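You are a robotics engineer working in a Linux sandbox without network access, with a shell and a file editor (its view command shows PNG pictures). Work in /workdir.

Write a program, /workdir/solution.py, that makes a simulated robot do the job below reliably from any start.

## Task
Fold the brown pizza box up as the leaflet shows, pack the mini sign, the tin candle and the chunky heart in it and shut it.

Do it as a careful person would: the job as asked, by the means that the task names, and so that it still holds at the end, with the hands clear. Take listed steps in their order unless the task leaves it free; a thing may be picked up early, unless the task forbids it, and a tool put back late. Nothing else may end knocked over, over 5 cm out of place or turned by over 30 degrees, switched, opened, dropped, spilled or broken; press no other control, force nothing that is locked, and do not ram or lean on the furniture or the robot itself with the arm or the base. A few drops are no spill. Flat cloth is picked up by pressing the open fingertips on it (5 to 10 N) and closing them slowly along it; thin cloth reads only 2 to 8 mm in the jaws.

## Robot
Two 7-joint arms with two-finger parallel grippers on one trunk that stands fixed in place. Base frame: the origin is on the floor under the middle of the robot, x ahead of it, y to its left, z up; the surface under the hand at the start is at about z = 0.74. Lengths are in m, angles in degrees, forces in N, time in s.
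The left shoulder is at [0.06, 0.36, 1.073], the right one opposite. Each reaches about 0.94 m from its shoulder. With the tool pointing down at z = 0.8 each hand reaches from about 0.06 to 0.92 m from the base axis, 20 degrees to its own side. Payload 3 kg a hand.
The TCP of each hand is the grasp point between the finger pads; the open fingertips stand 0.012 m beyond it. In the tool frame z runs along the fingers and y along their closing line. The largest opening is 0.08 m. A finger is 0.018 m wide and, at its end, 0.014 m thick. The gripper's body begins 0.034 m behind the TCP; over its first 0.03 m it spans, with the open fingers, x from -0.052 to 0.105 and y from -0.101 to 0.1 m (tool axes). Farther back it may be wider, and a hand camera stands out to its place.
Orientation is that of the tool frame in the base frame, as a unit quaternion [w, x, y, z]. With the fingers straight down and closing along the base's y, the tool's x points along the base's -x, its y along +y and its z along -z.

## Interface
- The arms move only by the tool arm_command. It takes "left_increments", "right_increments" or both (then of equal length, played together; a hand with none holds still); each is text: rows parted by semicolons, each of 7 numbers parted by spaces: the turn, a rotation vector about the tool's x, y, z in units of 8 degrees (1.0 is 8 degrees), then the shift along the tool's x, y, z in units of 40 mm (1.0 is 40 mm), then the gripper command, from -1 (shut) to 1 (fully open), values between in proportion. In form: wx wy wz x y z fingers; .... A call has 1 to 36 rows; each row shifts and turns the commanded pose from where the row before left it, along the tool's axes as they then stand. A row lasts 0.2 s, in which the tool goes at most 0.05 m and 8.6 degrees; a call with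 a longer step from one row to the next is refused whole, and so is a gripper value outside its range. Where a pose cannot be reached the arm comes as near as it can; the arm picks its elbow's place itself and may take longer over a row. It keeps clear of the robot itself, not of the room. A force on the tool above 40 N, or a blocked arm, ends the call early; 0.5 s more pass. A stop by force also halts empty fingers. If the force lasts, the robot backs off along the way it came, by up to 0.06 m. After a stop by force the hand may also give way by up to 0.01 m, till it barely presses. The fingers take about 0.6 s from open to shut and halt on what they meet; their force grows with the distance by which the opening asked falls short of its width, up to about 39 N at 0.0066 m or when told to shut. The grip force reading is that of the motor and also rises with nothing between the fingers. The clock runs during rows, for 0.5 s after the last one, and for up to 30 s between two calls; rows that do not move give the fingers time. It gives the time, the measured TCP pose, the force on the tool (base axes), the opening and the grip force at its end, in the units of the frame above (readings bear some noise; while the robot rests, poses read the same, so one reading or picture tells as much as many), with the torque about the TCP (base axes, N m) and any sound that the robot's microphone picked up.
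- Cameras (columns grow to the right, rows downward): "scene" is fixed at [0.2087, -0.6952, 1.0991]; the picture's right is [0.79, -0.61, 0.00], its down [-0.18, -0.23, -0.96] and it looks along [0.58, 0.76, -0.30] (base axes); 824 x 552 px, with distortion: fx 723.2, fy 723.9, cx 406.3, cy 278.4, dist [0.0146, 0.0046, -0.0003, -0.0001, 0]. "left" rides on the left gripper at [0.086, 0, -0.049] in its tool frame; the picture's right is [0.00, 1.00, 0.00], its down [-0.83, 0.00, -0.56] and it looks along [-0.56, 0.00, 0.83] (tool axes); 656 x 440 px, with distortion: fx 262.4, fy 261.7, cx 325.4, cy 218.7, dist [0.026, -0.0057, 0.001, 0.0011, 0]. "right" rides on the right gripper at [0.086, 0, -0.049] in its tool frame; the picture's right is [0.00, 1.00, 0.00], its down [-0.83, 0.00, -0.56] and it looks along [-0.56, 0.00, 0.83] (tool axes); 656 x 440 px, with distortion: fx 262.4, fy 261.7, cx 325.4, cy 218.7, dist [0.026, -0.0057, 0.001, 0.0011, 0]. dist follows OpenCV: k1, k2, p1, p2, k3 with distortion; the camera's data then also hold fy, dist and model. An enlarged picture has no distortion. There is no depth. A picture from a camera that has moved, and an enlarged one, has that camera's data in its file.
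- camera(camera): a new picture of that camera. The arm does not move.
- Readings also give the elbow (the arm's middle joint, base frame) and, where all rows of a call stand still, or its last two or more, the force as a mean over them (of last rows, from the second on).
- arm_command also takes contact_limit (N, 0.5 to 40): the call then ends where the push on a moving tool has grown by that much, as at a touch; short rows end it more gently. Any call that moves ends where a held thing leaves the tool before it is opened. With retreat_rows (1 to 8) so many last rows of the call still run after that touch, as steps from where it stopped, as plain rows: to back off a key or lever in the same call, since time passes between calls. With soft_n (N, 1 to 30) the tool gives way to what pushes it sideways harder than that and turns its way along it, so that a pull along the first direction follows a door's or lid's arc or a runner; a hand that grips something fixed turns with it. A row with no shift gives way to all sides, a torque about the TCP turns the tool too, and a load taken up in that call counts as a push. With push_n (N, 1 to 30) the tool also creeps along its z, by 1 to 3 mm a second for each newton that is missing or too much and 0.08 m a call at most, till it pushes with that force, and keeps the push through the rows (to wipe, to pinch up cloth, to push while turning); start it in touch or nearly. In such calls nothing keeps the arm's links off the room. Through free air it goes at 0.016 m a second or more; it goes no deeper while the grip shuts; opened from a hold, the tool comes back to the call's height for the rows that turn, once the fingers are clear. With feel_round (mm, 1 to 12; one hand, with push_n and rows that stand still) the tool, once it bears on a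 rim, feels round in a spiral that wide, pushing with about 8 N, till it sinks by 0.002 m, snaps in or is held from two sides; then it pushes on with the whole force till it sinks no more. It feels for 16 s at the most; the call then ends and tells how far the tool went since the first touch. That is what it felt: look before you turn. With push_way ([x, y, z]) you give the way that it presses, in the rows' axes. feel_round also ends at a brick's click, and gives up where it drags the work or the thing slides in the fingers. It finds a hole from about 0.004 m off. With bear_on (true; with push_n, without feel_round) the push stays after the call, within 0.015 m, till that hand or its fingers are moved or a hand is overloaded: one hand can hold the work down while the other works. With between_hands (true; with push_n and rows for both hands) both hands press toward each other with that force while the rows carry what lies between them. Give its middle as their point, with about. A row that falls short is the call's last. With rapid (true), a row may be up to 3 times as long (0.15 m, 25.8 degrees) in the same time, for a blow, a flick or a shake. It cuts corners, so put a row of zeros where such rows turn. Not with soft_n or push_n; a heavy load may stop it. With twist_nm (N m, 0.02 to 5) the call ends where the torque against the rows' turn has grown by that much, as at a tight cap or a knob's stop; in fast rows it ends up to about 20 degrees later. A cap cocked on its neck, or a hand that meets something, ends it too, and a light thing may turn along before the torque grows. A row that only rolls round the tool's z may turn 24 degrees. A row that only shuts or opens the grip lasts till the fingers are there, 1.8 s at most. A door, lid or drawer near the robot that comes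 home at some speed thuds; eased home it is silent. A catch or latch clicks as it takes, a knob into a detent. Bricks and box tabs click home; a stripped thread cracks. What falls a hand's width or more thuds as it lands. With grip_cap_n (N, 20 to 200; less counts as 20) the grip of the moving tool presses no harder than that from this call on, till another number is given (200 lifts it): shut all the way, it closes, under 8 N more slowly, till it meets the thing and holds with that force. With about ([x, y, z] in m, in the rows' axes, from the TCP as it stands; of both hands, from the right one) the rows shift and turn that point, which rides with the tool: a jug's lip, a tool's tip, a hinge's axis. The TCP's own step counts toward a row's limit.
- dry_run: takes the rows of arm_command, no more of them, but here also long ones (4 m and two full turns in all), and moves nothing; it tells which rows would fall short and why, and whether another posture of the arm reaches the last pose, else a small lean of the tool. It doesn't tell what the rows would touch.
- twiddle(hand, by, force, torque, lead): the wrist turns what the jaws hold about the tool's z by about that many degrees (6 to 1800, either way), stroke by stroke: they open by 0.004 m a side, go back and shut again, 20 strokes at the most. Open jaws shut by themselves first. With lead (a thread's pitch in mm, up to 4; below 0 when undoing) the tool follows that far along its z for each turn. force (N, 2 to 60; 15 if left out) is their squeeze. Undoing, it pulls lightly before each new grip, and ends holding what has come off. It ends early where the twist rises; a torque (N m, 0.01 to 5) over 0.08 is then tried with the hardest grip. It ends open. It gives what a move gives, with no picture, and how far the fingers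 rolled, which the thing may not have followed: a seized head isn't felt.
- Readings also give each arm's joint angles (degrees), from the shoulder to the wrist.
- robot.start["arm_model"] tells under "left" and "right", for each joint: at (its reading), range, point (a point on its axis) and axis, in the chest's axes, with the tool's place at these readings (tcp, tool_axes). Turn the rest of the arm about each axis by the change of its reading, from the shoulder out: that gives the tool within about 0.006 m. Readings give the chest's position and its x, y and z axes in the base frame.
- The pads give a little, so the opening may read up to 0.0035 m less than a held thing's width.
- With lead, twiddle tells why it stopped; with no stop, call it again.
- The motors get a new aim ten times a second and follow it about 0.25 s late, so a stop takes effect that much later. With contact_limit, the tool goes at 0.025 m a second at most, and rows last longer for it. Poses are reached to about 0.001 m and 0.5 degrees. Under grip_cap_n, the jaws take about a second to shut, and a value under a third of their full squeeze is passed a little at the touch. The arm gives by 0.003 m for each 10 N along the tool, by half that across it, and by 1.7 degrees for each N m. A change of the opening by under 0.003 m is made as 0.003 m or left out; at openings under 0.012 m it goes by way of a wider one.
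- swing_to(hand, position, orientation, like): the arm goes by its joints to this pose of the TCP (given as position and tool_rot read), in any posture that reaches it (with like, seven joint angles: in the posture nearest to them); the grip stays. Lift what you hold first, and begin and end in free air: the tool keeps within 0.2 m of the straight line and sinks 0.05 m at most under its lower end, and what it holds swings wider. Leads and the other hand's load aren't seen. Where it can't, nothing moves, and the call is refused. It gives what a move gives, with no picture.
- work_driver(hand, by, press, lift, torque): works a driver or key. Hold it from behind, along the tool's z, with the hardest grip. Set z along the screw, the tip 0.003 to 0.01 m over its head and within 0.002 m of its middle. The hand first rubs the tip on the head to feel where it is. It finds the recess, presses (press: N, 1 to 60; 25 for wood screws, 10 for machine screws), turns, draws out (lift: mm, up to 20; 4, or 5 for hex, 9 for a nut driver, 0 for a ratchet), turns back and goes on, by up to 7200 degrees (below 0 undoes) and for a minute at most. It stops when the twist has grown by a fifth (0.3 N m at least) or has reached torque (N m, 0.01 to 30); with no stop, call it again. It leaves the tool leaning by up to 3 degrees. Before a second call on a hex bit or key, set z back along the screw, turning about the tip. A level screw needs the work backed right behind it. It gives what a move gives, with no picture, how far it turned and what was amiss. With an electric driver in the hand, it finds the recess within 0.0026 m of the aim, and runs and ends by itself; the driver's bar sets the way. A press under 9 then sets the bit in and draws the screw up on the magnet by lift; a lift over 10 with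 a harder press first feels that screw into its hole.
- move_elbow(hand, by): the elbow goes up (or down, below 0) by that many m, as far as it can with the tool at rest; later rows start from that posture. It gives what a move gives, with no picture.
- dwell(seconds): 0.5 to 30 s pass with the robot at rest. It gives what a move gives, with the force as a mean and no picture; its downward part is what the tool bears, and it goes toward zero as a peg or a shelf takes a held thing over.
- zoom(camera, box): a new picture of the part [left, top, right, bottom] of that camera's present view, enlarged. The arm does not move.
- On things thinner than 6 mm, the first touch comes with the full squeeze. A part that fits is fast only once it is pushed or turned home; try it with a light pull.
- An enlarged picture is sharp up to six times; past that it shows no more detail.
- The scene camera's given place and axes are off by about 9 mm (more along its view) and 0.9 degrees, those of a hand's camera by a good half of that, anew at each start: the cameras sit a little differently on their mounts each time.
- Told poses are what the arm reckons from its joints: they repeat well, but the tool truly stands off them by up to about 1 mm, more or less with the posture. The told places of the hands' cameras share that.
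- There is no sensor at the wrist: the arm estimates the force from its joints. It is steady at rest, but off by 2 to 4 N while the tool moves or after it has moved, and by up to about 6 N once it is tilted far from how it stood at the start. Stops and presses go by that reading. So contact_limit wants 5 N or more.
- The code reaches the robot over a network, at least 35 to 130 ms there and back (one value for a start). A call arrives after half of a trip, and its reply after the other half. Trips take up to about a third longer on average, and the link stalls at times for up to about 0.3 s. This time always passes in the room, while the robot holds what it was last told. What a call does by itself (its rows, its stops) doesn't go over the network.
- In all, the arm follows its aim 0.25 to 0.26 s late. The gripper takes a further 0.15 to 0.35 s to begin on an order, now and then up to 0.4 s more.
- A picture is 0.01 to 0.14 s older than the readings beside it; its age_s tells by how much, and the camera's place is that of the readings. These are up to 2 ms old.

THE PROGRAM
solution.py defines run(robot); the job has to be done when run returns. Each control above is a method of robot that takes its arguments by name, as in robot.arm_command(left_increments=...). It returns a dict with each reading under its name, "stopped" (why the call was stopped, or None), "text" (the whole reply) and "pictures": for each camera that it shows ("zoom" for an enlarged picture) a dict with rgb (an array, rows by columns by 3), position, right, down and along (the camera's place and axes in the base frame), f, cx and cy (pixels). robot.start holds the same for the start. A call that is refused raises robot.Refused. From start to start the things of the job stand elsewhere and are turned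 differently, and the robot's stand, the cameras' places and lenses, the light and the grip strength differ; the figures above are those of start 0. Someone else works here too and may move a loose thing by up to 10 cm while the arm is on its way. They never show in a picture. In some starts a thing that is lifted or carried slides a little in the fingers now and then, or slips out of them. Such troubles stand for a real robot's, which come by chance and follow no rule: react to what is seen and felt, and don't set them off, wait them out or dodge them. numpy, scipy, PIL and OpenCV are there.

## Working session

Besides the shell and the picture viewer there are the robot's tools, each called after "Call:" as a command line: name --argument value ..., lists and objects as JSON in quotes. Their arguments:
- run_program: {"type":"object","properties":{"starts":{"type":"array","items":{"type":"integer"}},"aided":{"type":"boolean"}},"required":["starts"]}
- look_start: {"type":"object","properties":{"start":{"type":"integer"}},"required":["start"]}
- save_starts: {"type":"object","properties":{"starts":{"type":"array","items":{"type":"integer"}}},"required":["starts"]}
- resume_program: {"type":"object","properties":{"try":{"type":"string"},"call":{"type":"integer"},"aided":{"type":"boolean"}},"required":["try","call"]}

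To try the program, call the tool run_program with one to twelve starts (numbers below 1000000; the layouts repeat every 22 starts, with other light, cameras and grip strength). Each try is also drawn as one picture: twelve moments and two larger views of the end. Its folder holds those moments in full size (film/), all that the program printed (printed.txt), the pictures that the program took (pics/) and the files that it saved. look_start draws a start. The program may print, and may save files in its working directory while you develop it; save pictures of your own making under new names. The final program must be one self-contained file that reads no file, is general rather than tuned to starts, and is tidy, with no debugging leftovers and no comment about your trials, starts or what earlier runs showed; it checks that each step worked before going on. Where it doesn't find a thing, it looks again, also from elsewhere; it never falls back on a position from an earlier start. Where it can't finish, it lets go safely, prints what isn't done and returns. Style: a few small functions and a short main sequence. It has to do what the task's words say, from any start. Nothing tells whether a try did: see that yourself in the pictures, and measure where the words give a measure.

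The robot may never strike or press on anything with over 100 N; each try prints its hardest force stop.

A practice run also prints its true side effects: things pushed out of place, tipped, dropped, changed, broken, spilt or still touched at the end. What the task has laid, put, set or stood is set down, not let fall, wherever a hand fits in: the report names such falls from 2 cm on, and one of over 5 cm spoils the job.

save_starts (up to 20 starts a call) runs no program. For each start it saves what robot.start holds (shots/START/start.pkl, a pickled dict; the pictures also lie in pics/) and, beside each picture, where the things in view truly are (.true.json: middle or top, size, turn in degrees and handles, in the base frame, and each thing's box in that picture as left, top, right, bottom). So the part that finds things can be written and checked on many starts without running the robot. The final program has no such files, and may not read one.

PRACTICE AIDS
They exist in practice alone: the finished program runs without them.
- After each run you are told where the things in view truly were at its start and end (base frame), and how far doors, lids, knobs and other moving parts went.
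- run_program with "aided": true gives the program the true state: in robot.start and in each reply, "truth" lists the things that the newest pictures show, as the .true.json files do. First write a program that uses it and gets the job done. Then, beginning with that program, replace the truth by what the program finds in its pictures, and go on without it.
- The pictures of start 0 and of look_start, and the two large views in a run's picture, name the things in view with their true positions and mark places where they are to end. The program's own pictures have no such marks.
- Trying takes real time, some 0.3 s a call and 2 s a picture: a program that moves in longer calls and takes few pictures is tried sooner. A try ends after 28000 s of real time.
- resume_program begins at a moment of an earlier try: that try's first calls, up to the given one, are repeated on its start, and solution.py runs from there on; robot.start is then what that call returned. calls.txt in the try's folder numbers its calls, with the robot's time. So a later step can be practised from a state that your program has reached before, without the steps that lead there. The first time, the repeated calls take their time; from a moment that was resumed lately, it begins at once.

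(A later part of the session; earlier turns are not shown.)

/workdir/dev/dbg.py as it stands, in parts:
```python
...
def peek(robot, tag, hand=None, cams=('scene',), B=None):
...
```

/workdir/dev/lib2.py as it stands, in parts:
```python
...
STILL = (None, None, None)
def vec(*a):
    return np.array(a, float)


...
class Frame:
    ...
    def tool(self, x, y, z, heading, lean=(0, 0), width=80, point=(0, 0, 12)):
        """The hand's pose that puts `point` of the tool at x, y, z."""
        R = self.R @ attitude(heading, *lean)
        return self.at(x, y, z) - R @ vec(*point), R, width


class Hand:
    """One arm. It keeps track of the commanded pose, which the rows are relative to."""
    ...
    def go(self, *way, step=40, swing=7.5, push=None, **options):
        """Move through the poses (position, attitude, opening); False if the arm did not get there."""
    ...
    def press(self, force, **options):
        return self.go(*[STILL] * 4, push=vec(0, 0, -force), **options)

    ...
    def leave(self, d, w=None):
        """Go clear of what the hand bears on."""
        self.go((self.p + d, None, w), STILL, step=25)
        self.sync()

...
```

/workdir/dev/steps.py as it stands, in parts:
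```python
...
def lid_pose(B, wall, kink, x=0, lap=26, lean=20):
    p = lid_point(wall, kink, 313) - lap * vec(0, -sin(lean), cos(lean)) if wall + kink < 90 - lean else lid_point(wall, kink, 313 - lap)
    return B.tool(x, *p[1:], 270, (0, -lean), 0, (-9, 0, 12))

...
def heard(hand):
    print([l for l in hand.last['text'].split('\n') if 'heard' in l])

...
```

```bash
cd /workdir && cat dev/steps.py
```

```text
def hold(hand, F, x, y, heading, lean=0, width=80, z=3, force=28):
    pose = F.tool(x, y, z + 3 + 9 * sin(abs(lean)), heading, (lean * cos(heading), lean * sin(heading)), width)
    ok = hand.enter(pose) and hand.touch(); print('  met', F.local(hand.point()), hand.force)
    out = hand.p[:2] - (60, 360 * hand.side())
    back = vec(*out, 0) / np.linalg.norm(out) * -0.11 * (force - 6)
    ok = ok and hand.go((hand.p + back, None, None), STILL, STILL, STILL, push=vec(0, 0, -force), bear_on=True)
    print('  hold', F.local(hand.point()), hand.force @ F.R)
    return ok

def on_face(r, angle):
    return vec(r * cos(angle) + 1.5 * sin(angle), 1.5 + r * sin(angle) - 1.5 * cos(angle))

class Pusher:
    """The outer finger's pad of a hand, working at a crease. The frame's x points outward from the crease."""
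    def __init__(self, hand, crease, v, heading, lean, lean0=3, width0=80):
        self.hand, self.C, self.v, self.lean0, self.width0 = hand, crease, v, lean0, width0
        self.A = attitude(heading, lean * cos(heading), lean * sin(heading))
        self.corner, self.side = 9 * np.sign(lean), np.sign(self.A[0, 1])
    def pose(self, u, z, lean=None, width=None):
        lean, width = lean or self.lean0, width or self.width0
        R = self.C.R @ turn(0, lean, 0) @ self.A
        return self.C.at(u, self.v, z) - R @ vec(self.corner, self.side * width / 2, 12), R, width
    def where(self):
        return self.C.local(self.hand.point(self.corner, self.side * self.hand.width / 2))
    def rep(self, tag):
        peek(self.hand.robot, '  %s pad %s F %s' % (tag, self.where(), self.hand.force @ self.C.R))

def bite(P, length, N):
    """Set the pad against the panel's edge, its tip on the table, and push. Gives the tip's height."""
    hand = P.hand
    hand.go(P.pose(length + 4, 5))
    hand.touch()
    z = P.where()[2]; print('  met', P.where(), hand.force)
    hand.shift(vec(0, 0, 0.5)); print('  touch %.1f' % z, P.where(), hand.force @ P.C.R)
    hand.go(*[STILL] * 7, push=P.C.R @ vec(-N, 0, 0))
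    print('  bite', P.where(), hand.force @ P.C.R)
    return z

def lift_edge(P, length, N=15, rise=20):
    hand, C = P.hand, P.C
    hand.enter(P.pose(length + 4, 5))
    bite(P, length, N)
    a = np.degrees(np.arcsin(rise / length))
    p = hand.p
    hand.go(*[(p + C.R @ vec(length * (cos(t) - 1), 0, length * sin(t)), None, None) for t in np.linspace(0, a, 6)[1:]])
    P.rep('lifted')
    hand.leave(C.R @ vec(22, 0, 0))

def fold_up(hand, crease, v, heading, lean, length, top, over=False, lean_top=22, width_top=45, N=15, lean0=3, width0=80):
    P = Pusher(hand, crease, v, heading, lean, lean0, width0)
    lean0, lap0, squeeze = (20, 12, (3, 0)) if over else (lean0, 4, (0, -N / 3))
    def at(a):
        lean, width = np.interp(a, (40, 135), (lean0, lean_top)), np.interp(a, (45, 100), (width0, width_top))
        lap = np.interp(a, (35, 70), (lap0, 8))
        u, z = on_face(length, a) - lap * vec(sin(lean), cos(lean)) if a < 90 - lean else on_face(length - lap, a)
        p, R, w = P.pose(u - np.interp(a, (35, 90), squeeze), z, lean, width)
        return p + offset, R, w
    offset = 0
    if over:
        hand.enter(P.pose(length + 8, -12, lean0)); hand.go(at(0), step=8)
    else:
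        lift_edge(P, length, N)
        bite(P, length, N)
        offset = hand.p - at(4)[0]
    hand.go(*[at(a) for a in np.arange(8, 50, 5)]); P.rep('45')
    hand.go(*[at(a) for a in np.linspace(53, top, 14)], STILL); P.rep('top')
    hand.go(*[at(a) for a in np.linspace(top, 100, 5)])
    hand.leave(crease.R @ vec(25, 0, 25))
    hand.retire()

def release(hand):
    hand.leave(vec(0, 0, 70)); hand.retire()

def sides(robot, L, R, B):
    L.retire(150)
    hold(R, B, -30, -30, 235, 20)
    fold_up(L, B.sub(86.6, 0, 0), 70, 90, 15, 48, 160)
    release(R); B, A = peek(robot, 'far side')
    hold(L, B, 20, 55, 90)
    fold_up(R, B.sub(-86.6, 0, 180), 80, 90, 20, 48, 160, True)
    release(L); B, A = peek(robot, 'near side')
    return B

def together(L, R, ways, step=40, swing=7.5, **options):
    """Both hands through the same number of poses, one row each."""
    rows = [h.rows(w, 1e3, 1e3) for h, w in zip((L, R), ways)]
    for i in range(0, len(rows[0]), 36):
        text = {h.name + '_increments': ';'.join(' '.join('%.5f' % v for v in row) for row in r[i:i + 36]) for h, r in zip((L, R), rows)}
        L.last = R.last = L.robot.arm_command(**text, **options)
        if L.last['stopped']:
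            print('   STOP both', L.last['stopped'][:110]); L.sync(); R.sync()
            return False
    return True

def drag(L, R, B, T, force=6, step=5):
    spots = ((L, 0, 30, 180, (-15, 12)), (R, 0, -220, 180, (-15, -12)))
    for hand, x, y, heading, lean in spots:
        hand.enter(B.tool(x, y, 12, heading, lean, width=0))
        hand.press(force)
    n = int(max(np.linalg.norm(B.at(x, y) - T.at(x, y)) for _, x, y, *_ in spots) / step) + 2
    F = [Frame(*(B.o + t * (T.o - B.o))[:2], B.yaw + t * (T.yaw - B.yaw)) for t in np.arange(1, n + 1) / n]
    together(L, R, [[(hand.p + f.at(x, y) - B.at(x, y), None, None) for f in F] for hand, x, y, *_ in spots], push_n=force)
    print('  drag F', L.force, R.force)
    together(L, R, [[(h.p + vec(0, 0, z), None, None) for z in (15, 40, 40)] for h in (L, R)]); L.sync(); R.sync()

def ear_way(B, A, ear, heading, lean, top=150, reach=44, z=25):
    """Poses in which the shut fingers just touch the ear's outer face, as it swings in."""
    s, e = np.sign(PANELS[ear][3][0][0]), PANELS[ear][2][1]
    T = attitude(heading, *lean)
    corners = np.array([T @ vec(a, b, -c) for a in (9, -9) for b in (14, -14) for c in (0, 25)])
    way = []
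    for a in (-45, *np.linspace(-10, top, 17)):
        R, t = folded(ear, {**A, ear: a})
        P, n = R @ vec(111 * s, (88.2 + reach) * e, 0) + t, -R[:, 2]
        tip, level = vec(*P[:2], z), vec(*n[:2], 0)
        tip -= level * ((tip + corners - P) @ n).min() / (level @ n)
        way.append(B.tool(*tip, heading, lean, 0))
    return way

def fold_ear(hand, B, A, ear, heading, lean, top=150):
    way = ear_way(B, A, ear, heading, lean, top)
    hand.enter(way[0], height=90, aside=0)
    hand.go(*way[1:10]); peek(hand.robot, '  mid', hand, B=B)
    hand.go(*way[10:], STILL); peek(hand.robot, '  top', hand, B=B)
    hand.go(*way[-2:7:-2]); hand.shift(vec(0, 0, 65))

def strip_point(wall, kink, r=191.5):
    """Where a point of the inner wall's outer face is, with the strip raised by `wall` and bent by `kink`."""
    inner = min(14, kink / 2)
    R, t = folded('IW', {'FW': wall, 'WT': kink - inner, 'IW': inner})
    return R @ vec(0, r, 0) + t

def crease_front(L, R, B):
    hold(R, B, 0, -62, 270)
    P = Pusher(L, B.sub(0, 91.5, 90), 0, 90, 0)
    L.enter(P.pose(104, 5))
    for stages in (((4, 8), (7, 22), (9, 33)), ((4, 12), (10, 26), (16, 38), (22, 50), (28, 58))):
        bite(P, 100, 13)
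        p = L.p - B.R @ strip_point(0, 4 if len(stages) > 3 else 0)
        L.go(*[(p + B.R @ strip_point(*stage), None, None) for stage in stages], step=4)
        stage = stages[-1]
        L.go((p + B.R @ strip_point(stage[0] * 0.6, stage[1] * 0.6), None, None), step=8); L.leave(B.R @ vec(0, 25, 0))
    P.rep('rest')

def nudge(R, B, s, y=-60):
    def at(x, z): return B.tool(s * (x + 14), y, z, 270, (0, -8), 0)
    R.go(at(112, 75), at(112, 34)); R.go(at(87.5, 34), STILL, step=5)
    peek(R.robot, '  pushed', R, B=B)
    R.go(at(95, 34), step=3); R.go(at(112, 34), at(112, 75))

def roll_front(L, R, B, w=28, lean=18):
    rep = lambda t: peek(L.robot, '  ' + str(t), L, B=B)
    def at(y, z): return B.tool(0, y, z, 180, (0, lean), w, (0, -w / 2 - 14, 10))
    def curl(wall, kink, lap=13):
        return at(*(strip_point(wall, kink) - lap * vec(0, sin(lean), cos(lean)) if wall + kink < 90 - lean else strip_point(wall, kink, 191.5 - lap))[1:])
    L.shift(vec(0, 0, 40)); L.go(at(195, 70)); L.go(at(190, 27))
    L.go(*[curl(*stage) for stage in ((10, 32), (18, 45), (30, 58), (45, 65), (62, 70), (76, 78), (80, 85))], step=4); rep('over')
    R.leave(vec(0, 0, 75)); rep('free')
    for s in (-1, 1):
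        nudge(R, B, s); rep('nudged')
    R.retire()
    def pad(y, z, lean, w): return B.tool(0, y, z, 180, (0, lean), w, (0, w / 2, 12))
    for y, z in ((99, 44), (96, 40), (94, 35), (93, 28), (93, 16)):
        if not L.go(pad(y, z, lean, w), step=3): return rep('stop')
        rep((y, z))
    L.go(pad(93, 16, 0, w), swing=3); rep('upright')
    for width in (20, 13, 0):
        L.go(pad(93, 16, 0, max(width, 9))[:2] + (width,), STILL, STILL, STILL); print(L.last['text'][-200:] if 'click' in L.last['text'] else ''); rep('shut %d' % width)
    L.go((None, None, 30), STILL, STILL); L.shift(vec(0, 0, 60)); rep('end')

def front_ears(robot, L, R, B, top=150):
    A={'fS':84,'nS':84}
    hold(R,B,0,-175,270)
    for ear in ('fFE','nFE'):
        fold_ear(L,B,A,ear,90,(0,15),top); B,_=peek(robot,ear)
    L.retire(); release(R); return B


TRAY = {'fS': 89, 'nS': 89}
def seat_tabs(L, B):
    hold(L, B, 0, 85.5, 90, z=52); print([l for l in L.last['text'].split('\n') if 'heard' in l])

def back_ears(robot, L, R, B):
    for ear in ('fBE', 'nBE'):
        fold_ear(R, B, TRAY, ear, 270, (-10, -20), 174); peek(robot, ear)
    R.retire(); release(L)

def wings(robot, L, R, B, top=180):
    hold(L, B, -20, -203, 141, 22, 60)
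    fold_up(R, B.sub(82, 0, 0), -271, 270, 18, 40.3, top)
    release(L); B, A = peek(robot, 'far wing')
    hold(L, B, 18, -167, 88, 22, 65)
    fold_up(R, B.sub(-82, 0, 180), 270, 90, 10, 40.3, top, True)
    release(L); B, A = peek(robot, 'near wing')
    return flap(robot, L, R, B)

def flap(robot, L, R, B):
    hold(L, B, -15, -178, 88, 22)
    fold_up(R, B.sub(0, -312.5, -90), 15, 270, -18, 39.2, 150, lean_top=26, width_top=36, lean0=7, width0=40)
    release(L); B, A = peek(robot, 'flap')
    return B

class Blade(Pusher):
    """The flank of the shut fingers, the camera outward."""
    def __init__(self, hand, crease, v):
        self.hand, self.C, self.v = hand, crease, v
    def pose(self, u, z, lean=0, width=0):
        return self.C.tool(u, self.v, z, 0, (lean, 0), 0, (-9, 0, 12))
    def where(self):
        return self.C.local(self.hand.point(-9, 0))

def flap(robot, L, R, B, top=176):
    hold(L, B, 0, -178, 98, 19)
    P = Blade(R, B.sub(0, -312.5, -90), 25); length, N = 39.2, 15
    def at(a):
        lean = np.interp(a, (8, 55), (0, 20))
        lap = np.interp(a, (35, 70), (4, 8))
        u, z = on_face(length, a) - lap * vec(sin(lean), cos(lean)) if a < 90 - lean else on_face(length - lap, a)
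        p, R, w = P.pose(u - np.interp(a, (35, 90), (0, -N / 3)), z + np.interp(a, (150, 170), (0, 1)), lean)
        return p + offset, R, w
    offset = 0
    lift_edge(P, length, N)
    bite(P, length, N)
    offset = R.p - at(4)[0]
    R.go(*[at(a) for a in np.arange(8, 50, 5)]); P.rep('45')
    R.go(*[at(a) for a in np.linspace(53, top, 14)], STILL); P.rep('top')
    R.go(*[at(a) for a in np.linspace(top, 100, 5)])
    R.leave(P.C.R @ vec(25, 0, 25)); R.retire()
    release(L); B, A = peek(robot, 'flap')
    return B

def lid_point(wall, kink, r=312.5):
    R, t = folded('LID', {'BW': wall, 'LID': kink})
    return R @ vec(0, -r, 0) + t

def lid_pose(B, wall, kink, x=0, lap=26, lean=20):
    p = lid_point(wall, kink, 313) - lap * vec(0, -sin(lean), cos(lean)) if wall + kink < 90 - lean else lid_point(wall, kink, 313 - lap)
    return B.tool(x, *p[1:], 270, (0, -lean), 0, (-9, 0, 12))

def take_tray(L, B):
    L.enter(B.tool(0, 88, 25, 180, width=36), 90, 0); L.go((None, None, 0), STILL, STILL, STILL, STILL)

def slide_tray(L, B, T):
    p, R = T.at(*B.local(L.p)), T.R @ B.R.T @ L.R
    L.shift(vec(0, 0, 1)); L.go((p + vec(0, 0, 1), R, None), (p, R, None), STILL, step=8, swing=2)

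def behind(B, p, lean, x=-76):
    return B.tool(x, p[1], p[2], 270, (0, -lean), 80, (-9, -47, 12))

def raise_back(robot, L, R, B):
    L.press(10, bear_on=True)
    def end(k):
        lean, lap = np.interp(k, (0, 20), (40, 48)), np.interp(k, (0, 20), (8, 26))
        p = lid_point(0, k, 314) - lap * vec(0, -sin(lean), cos(lean)) if k < 90 - lean else lid_point(0, k, 314 - lap)
        return behind(B, p, lean)
    def wall(a):
        r = np.interp(a, (40, 76), (6, -8))
        p = lid_point(a, 60, 139.7 + r) if r > 0 else lid_point(a, 0, 139.7 + r)
        return behind(B, p + vec(0, 1.5, 0), np.interp(a, (20, 76), (48, 25)))
    R.go(behind(B, vec(0, -335, 70), 25), behind(B, vec(0, -325, -5), 40)); R.go(end(0), step=6); peek(robot, '  at', R, B=B)
    for lo, hi in ((0, 20), (20, 44), (44, 68)):
        R.go(*[end(a) for a in np.arange(lo, hi, 4) + 4]); peek(robot, '  lid %d' % hi, R, B=B)
    print(R.read('joint angles'))
    for r, gap in ((80, 0), (30, 3), (6, 3)):
        R.go(behind(B, lid_point(0, 68, 139.7 + r) - vec(0, gap, 0), 48), step=15); peek(robot, '  down %d' % r, R, B=B)
    for lo, hi in ((-4, 16), (16, 40), (40, 68), (68, 92)):
        R.go(*[wall(a) for a in np.arange(lo, hi, 4) + 4]); peek(robot, '  up %d' % hi, R, B=B)
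    R.go(*[wall(a) for a in np.arange(86, 24, -6)]); R.shift(B.R @ vec(0, -30, 5), step=10)

def heard(hand):
    print([l for l in hand.last['text'].split('\n') if 'heard' in l])

def shut(robot, L, R, B):
    L.enter(B.tool(0, 88.5, 59, 90, (0, 30), 0, (-9, 0, 12)), 90); L.touch(); L.press(16, bear_on=True); print(B.local(L.point(-9)), L.force)
    p, A, w = lid_pose(B, 32, 5)
    R.go((p + B.R @ vec(0, -35, 0), A, w), (p, A, w)); peek(robot, '  behind', R, B=B)
    def at(t): return lid_pose(B, min(t - 5, 85), t - min(t - 5, 85), lap=np.interp(t, (70, 150), (26, 50)))
    for lo, hi in ((45, 99), (99, 120), (120, 135), (135, 150)):
        R.go(*[at(a) for a in np.arange(lo, hi, 3) + 3]); peek(robot, '  over %d' % hi, R, B=B)
    for a in (156, 162, 166, 170, 175, 180):
        R.go(at(a), STILL, step=5); peek(robot, '  over %d' % a, R, B=B); heard(R)
    R.press(8); peek(robot, '  pressed', R, B=B); heard(R)
    R.go((R.p + vec(0, 0, 15), None, None), step=3); peek(robot, '  eased', R, B=B)
    R.go((R.p + vec(0, 0, 60), None, None), step=10); peek(robot, '  eased', R, B=B)
```

```bash
cd /workdir && cat runs/075_start6/calls.txt | tail -40 | cut -c1-160; tail -30 runs/075_start6/printed.txt | cut -c1-220; ls runs/075_start6 runs/075_start6/film; tail -12 runs/075_start6/solution.py
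```

```text
268 377.7 s camera
269 377.8 s camera
270 379.9 s arm_command
271 383.9 s swing_to
272 385.5 s arm_command
273 386.9 s arm_command
274 388.5 s arm_command
275 388.7 s camera
276 388.8 s camera
277 392.9 s arm_command
278 396.9 s arm_command
279 398.4 s arm_command
280 399.8 s arm_command
281 399.9 s camera
282 404.3 s arm_command
283 404.4 s camera
284 406.4 s arm_command
285 406.5 s camera
286 408.1 s arm_command
287 408.2 s camera
288 409.9 s arm_command
289 410.0 s camera
290 411.4 s arm_command
291 411.5 s camera
292 412.9 s arm_command
293 413.0 s camera
294 414.3 s arm_command
295 414.4 s camera
296 415.6 s arm_command
297 415.7 s camera
298 417.1 s arm_command
299 417.2 s camera
300 418.8 s arm_command
301 418.9 s camera
302 420.4 s arm_command
303 420.5 s camera
304 422.1 s arm_command
305 422.2 s camera
306 424.0 s arm_command
307 424.1 s camera
back | fS=89 nS=89 nFE=90 FW=89 WT=90 IW=89 BW=32 LID=5 fW=91 nW=91 FLAP=91 | 509.8 109.4 0.2  
[-0.3 88.1 53. ] [-1.7  0.5 15.8]
  behind | fBE=90 nBE=89 | 510.2 109.4 0.2  | tip [  -0.3 -272.   102.4] F [-0.9  0.3 -0.7] w 0.0
  over 99 | BW=86 LID=13 | 510.2 109.2 0.0  | tip [ -0.2 -84.6 183.2] F [0.  0.  0.9] w 0.0
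  over 120 | nBE=90 BW=90 LID=28 | 510.2 109.2 0.0  | tip [ -0.7 -39.5 161.6] F [-0.1  0.   1.2] w 0.0
  over 135 | LID=43 | 510.4 109.2 0.2  | tip [ -0.4 -15.5 137.4] F [-1.   0.8 -0.3] w 0.0
  over 150 | LID=58 | 510.4 109.2 0.2  | tip [  0.    1.1 109.6] F [-0.7  1.3  2.2] w 0.0
  over 156 | LID=64 | 510.4 109.2 0.2  | tip [ 0.1  7.1 98.3] F [-1.1  1.   1. ] w 0.0
[]
  over 162 | LID=71 | 510.6 109.2 0.2  | tip [-0.3 12.6 85.3] F [-0.9  1.3  3.2] w 0.0
[]
  over 166 | LID=76 | 510.6 109.2 0.2  | tip [ 0.2 14.8 77.9] F [-0.7  0.3  1.8] w 0.0
[]
  over 170 | fBE=91 nBE=91 | 510.6 109.2 0.2  | tip [ 0.3 15.  77.4] F [-6.9 -7.6 18.3] w 0.0
[]
   STOP right stopped in row 4 (right hand): the force on the tool passed its limit at 44 N (the readings are from after the
  over 175 | WT=91 IW=88 | 511.6 110.0 -0.5  | tip [ 2.2 15.7 78.1] F [0.2 1.8 1.4] w 0.9
[]
   STOP right stopped in row 5 (right hand): the force on the tool passed its limit at 47 N (the readings are from after the
  over 180 | nBE=90 | 511.6 110.6 -0.3  | tip [ 2.5 16.7 77.8] F [-4.3  1.   4.9] w 0.0
[]
  pressed | fBE=90 | 511.8 110.6 -0.5  | tip [ 2.6 16.7 77.7] F [-4.  -1.5  8.2] w 0.0
[]
  eased | LID=70 | 511.8 110.8 -0.6  | tip [ 2.4 16.3 89.9] F [-2.   1.3 -0.1] w 0.0
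  eased | fBE=89 nBE=89 BW=80 LID=60 | 511.8 110.8 -0.6  | tip [  1.8  16.2 150.3] F [-1.4  1.4 -2.1] w 0.0
runs/075_start6:
calls.txt
film
film.png
pics
printed.txt
solution.py

runs/075_start6/film:
00_378s.png
01_389s.png
02_400s.png
03_406s.png
04_408s.png
05_412s.png
06_413s.png
07_416s.png
08_417s.png
09_420s.png
10_422s.png
11_424s.png
    def at(t): return lid_pose(B, min(t - 5, 85), t - min(t - 5, 85), lap=np.interp(t, (70, 150), (26, 50)))
    for lo, hi in ((45, 99), (99, 120), (120, 135), (135, 150)):
        R.go(*[at(a) for a in np.arange(lo, hi, 3) + 3]); peek(robot, '  over %d' % hi, R, B=B)
    for a in (156, 162, 166, 170, 175, 180):
        R.go(at(a), STILL, step=5); peek(robot, '  over %d' % a, R, B=B); heard(R)
    R.press(8); peek(robot, '  pressed', R, B=B); heard(R)
    R.go((R.p + vec(0, 0, 15), None, None), step=3); peek(robot, '  eased', R, B=B)
    R.go((R.p + vec(0, 0, 60), None, None), step=10); peek(robot, '  eased', R, B=B)
def run(robot):
    L,R=Hand(robot,'left'),Hand(robot,'right')
    B,A=peek(robot,'back')
    shut(robot,L,R,B)
```

View /workdir/runs/075_start6/film/08_417s.png

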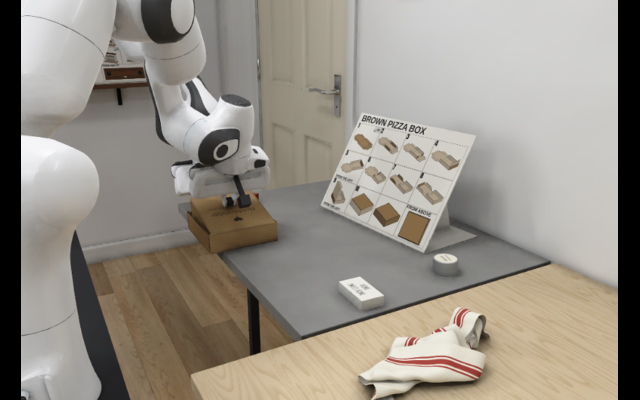

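```bash
cd /workdir && sh dev/mk <<'E'
def run(robot):
    L,R=Hand(robot,'left'),Hand(robot,'right')
    B,A=peek(robot,'start')
    def at(t): return lid_pose(B, min(t - 5, 85), t - min(t - 5, 85), lap=np.interp(t, (70, 150), (26, 50)))
    def edge(y,z): return B.tool(0,y,z,90,(0,32),0,(-9,0,12))
    L.leave(B.R@vec(0,8,6)); peek(robot,'L off',L,B=B)
    R.go(at(164),STILL,step=5); peek(robot,'164',R,B=B)
    L.go(edge(92,67)); L.go(edge(76,67),STILL,step=4); peek(robot,'pushed',L,B=B)
    R.go(at(170),STILL,step=4); peek(robot,'170',R,B=B); heard(R)
    L.go(edge(100,70),edge(130,110),step=10); peek(robot,'L away',L,B=B)
    for a in (174,177,180):
        R.go(at(a), STILL, step=4); peek(robot, '  over %d' % a, R, B=B); heard(R)
    R.press(8); peek(robot, '  pressed', R, B=B); heard(R)
    R.go((R.p + vec(0, 0, 10), None, None), step=3); peek(robot, '  eased', R, B=B)
    R.go((R.p + vec(0, 0, 60), None, None), step=10); peek(robot, '  eased', R, B=B)
    robot.dwell(seconds=10); peek(robot,'later')
E
```

```text
(no output)
```

Call:
resume_program --try "075_start6" --call 293 --aided true

```text
start 6: the program ran to its end; ended at 442 s after 26 calls; force stops 0; side effects: shipper lid is still touched; picture: runs/076_start6/film.png
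truly, at the start (base frame, m): brown pizza box middle [0.574, 0.095, 0.741], turned -177.0 degrees; mini sign middle [0.618, -0.327, 0.751], turned -92.0 degrees; brown pizza box inside top [0.574, 0.094, 0.743], turned -177.0 degrees; tin candle middle [0.844, -0.317, 0.756], turned -105.0 degrees; chunky heart middle [0.659, 0.348, 0.75], turned 83.0 degrees; brown pizza box front wall middle [0.567, 0.211, 0.741], turned to -0.0 degrees (shut 90.0, open 0.0); brown pizza box wall top middle [0.566, 0.238, 0.741], turned to -0.0 degrees (shut 90.0, open 0.0); brown pizza box inner wall middle [0.564, 0.265, 0.741], turned to 0.0 degrees (shut 90.0, open 0.0); brown pizza box left front ear middle [0.678, 0.219, 0.741], turned to -0.0 degrees (shut 90.0, open 0.0); brown pizza box left side middle [0.684, 0.102, 0.741], turned to 0.0 degrees (shut 90.0, open 0.0); brown pizza box right front ear middle [0.457, 0.206, 0.741], turned to -0.0 degrees (shut 90.0, open 0.0); brown pizza box right lid wing middle [0.486, -0.139, 0.741], turned to 0.0 degrees (shut 90.0, open 0.0); brown pizza box right side middle [0.463, 0.089, 0.741], turned to -0.0 degrees (shut 90.0, open 0.0); brown pizza box lid flap middle [0.593, -0.236, 0.741], turned to 0.0 degrees (shut 90.0, open 0.0); brown pizza box lid middle [0.587, -0.131, 0.741], turned to 0.0 degrees (shut 90.0, open 0.0); brown pizza box back wall middle [0.58, -0.02, 0.741], turned to -0.0 degrees (shut 90.0, open 0.0)
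truly, at the end (base frame, m): brown pizza box middle [0.512, 0.113, 0.741], turned 180.0 degrees; mini sign middle [0.618, -0.327, 0.751], turned -92.0 degrees; tin candle middle [0.844, -0.317, 0.756], turned -105.0 degrees; chunky heart middle [0.659, 0.348, 0.75], turned 83.0 degrees; brown pizza box lid middle [0.512, 0.091, 0.832], turned to 67.1 degrees (shut 90.0, open 0.0); brown pizza box lid flap middle [0.512, 0.176, 0.857], turned to 91.0 degrees (shut 90.0, open 0.0); brown pizza box wall top middle [0.512, 0.201, 0.79], turned to 90.0 degrees (shut 90.0, open 0.0); brown pizza box right lid wing middle [0.43, 0.103, 0.817], turned to 90.9 degrees (shut 90.0, open 0.0); brown pizza box left lid wing middle [0.594, 0.103, 0.817], turned to 90.8 degrees (shut 90.0, open 0.0); brown pizza box front wall middle [0.512, 0.205, 0.766], turned to 89.4 degrees (shut 90.0, open 0.0); brown pizza box inner wall middle [0.512, 0.197, 0.766], turned to 89.2 degrees (shut 90.0, open 0.0); brown pizza box right side middle [0.425, 0.113, 0.766], turned to 89.4 degrees (shut 90.0, open 0.0); brown pizza box left side middle [0.599, 0.113, 0.766], turned to 89.4 degrees (shut 90.0, open 0.0); brown pizza box back wall middle [0.512, 0.018, 0.766], turned to 83.6 degrees (shut 90.0, open 0.0); brown pizza box right back ear middle [0.452, 0.024, 0.766], turned to 89.1 degrees (shut 90.0, open 0.0); box leaflet middle [0.935, -0.007, 0.873], turned -84.0 degrees
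truly, parts that move: brown pizza box front wall turns from 90 (shut) to 0 (open) degrees: -0 at the start, -0 to 89.4 on the way, 89.4 at the end; brown pizza box wall top turns from 90 (shut) to 0 (open) degrees: -0 at the start, -0 to 90 on the way, 90 at the end; brown pizza box inner wall turns from 90 (shut) to 0 (open) degrees: 0 at the start, 0 to 89.2 on the way, 89.2 at the end; brown pizza box left front ear turns from 90 (shut) to 0 (open) degrees: -0 at the start, -0 to 89.6 on the way, 89.6 at the end; brown pizza box left side turns from 90 (shut) to 0 (open) degrees: 0 at the start, 0 to 89.4 on the way, 89.4 at the end; brown pizza box right front ear turns from 90 (shut) to 0 (open) degrees: -0 at the start, -0 to 89.6 on the way, 89.6 at the end; brown pizza box right lid wing turns from 90 (shut) to 0 (open) degrees: 0 at the start, 0 to 91 on the way, 90.9 at the end; brown pizza box right side turns from 90 (shut) to 0 (open) degrees: -0 at the start, -0 to 89.4 on the way, 89.4 at the end
start | fS=89 nS=89 fFE=90 nFE=90 FW=89 WT=90 IW=89 BW=90 LID=71 fW=91 nW=91 FLAP=91 | 510.6 109.2 0.2  
L off |  | 510.8 109.4 0.2  | tip [ -1.  103.5  48.9] F [ 0.8 -0.8 -1. ] w 0.0
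164 | LID=73 | 511.2 109.8 0.0  | tip [ 0.4 13.8 82.2] F [-2.3  0.9  2. ] w 0.0
pushed | FLAP=107 | 511.2 109.8 0.0  | tip [ 0.2 83.9 62.2] F [ 0.5  0.7 -1.6] w 0.0
170 | LID=82 FLAP=113 | 511.8 107.8 0.0  | tip [ 0.8 16.5 69.9] F [-0.8  0.   1.6] w 0.0
[]
L away | FLAP=95 | 511.8 107.8 0.0  | tip [  0.1 138.3 105.5] F [ 0.9 -1.6 -2. ] w 0.0
  over 174 | LID=86 FLAP=93 | 511.6 107.8 0.2  | tip [ 0.2 17.5 60.9] F [-0.1  1.7  0.8] w 0.0
[]
  over 177 | LID=89 FLAP=91 | 511.8 107.8 0.0  | tip [ 0.1 18.4 54.8] F [-2.   1.8  0.7] w 0.0
[]
  over 180 | LID=92 | 511.8 107.8 0.0  | tip [ 0.6 18.5 50.3] F [-2.3  1.4  4.1] w 0.0
[]
  pressed |  | 511.8 108.0 0.0  | tip [ 0.7 18.5 50.2] F [-3.6  0.4  8. ] w 0.0
[]
  eased | LID=89 | 511.8 107.8 0.0  | tip [ 0.6 18.1 56.1] F [-1.4  1.   0.4] w 0.0
  eased | BW=84 LID=67 | 511.8 112.8 0.0  | tip [ -0.1  18.5 115.8] F [-1.   0.6 -0.6] w 0.0
later |  | 511.8 112.8 0.0
```

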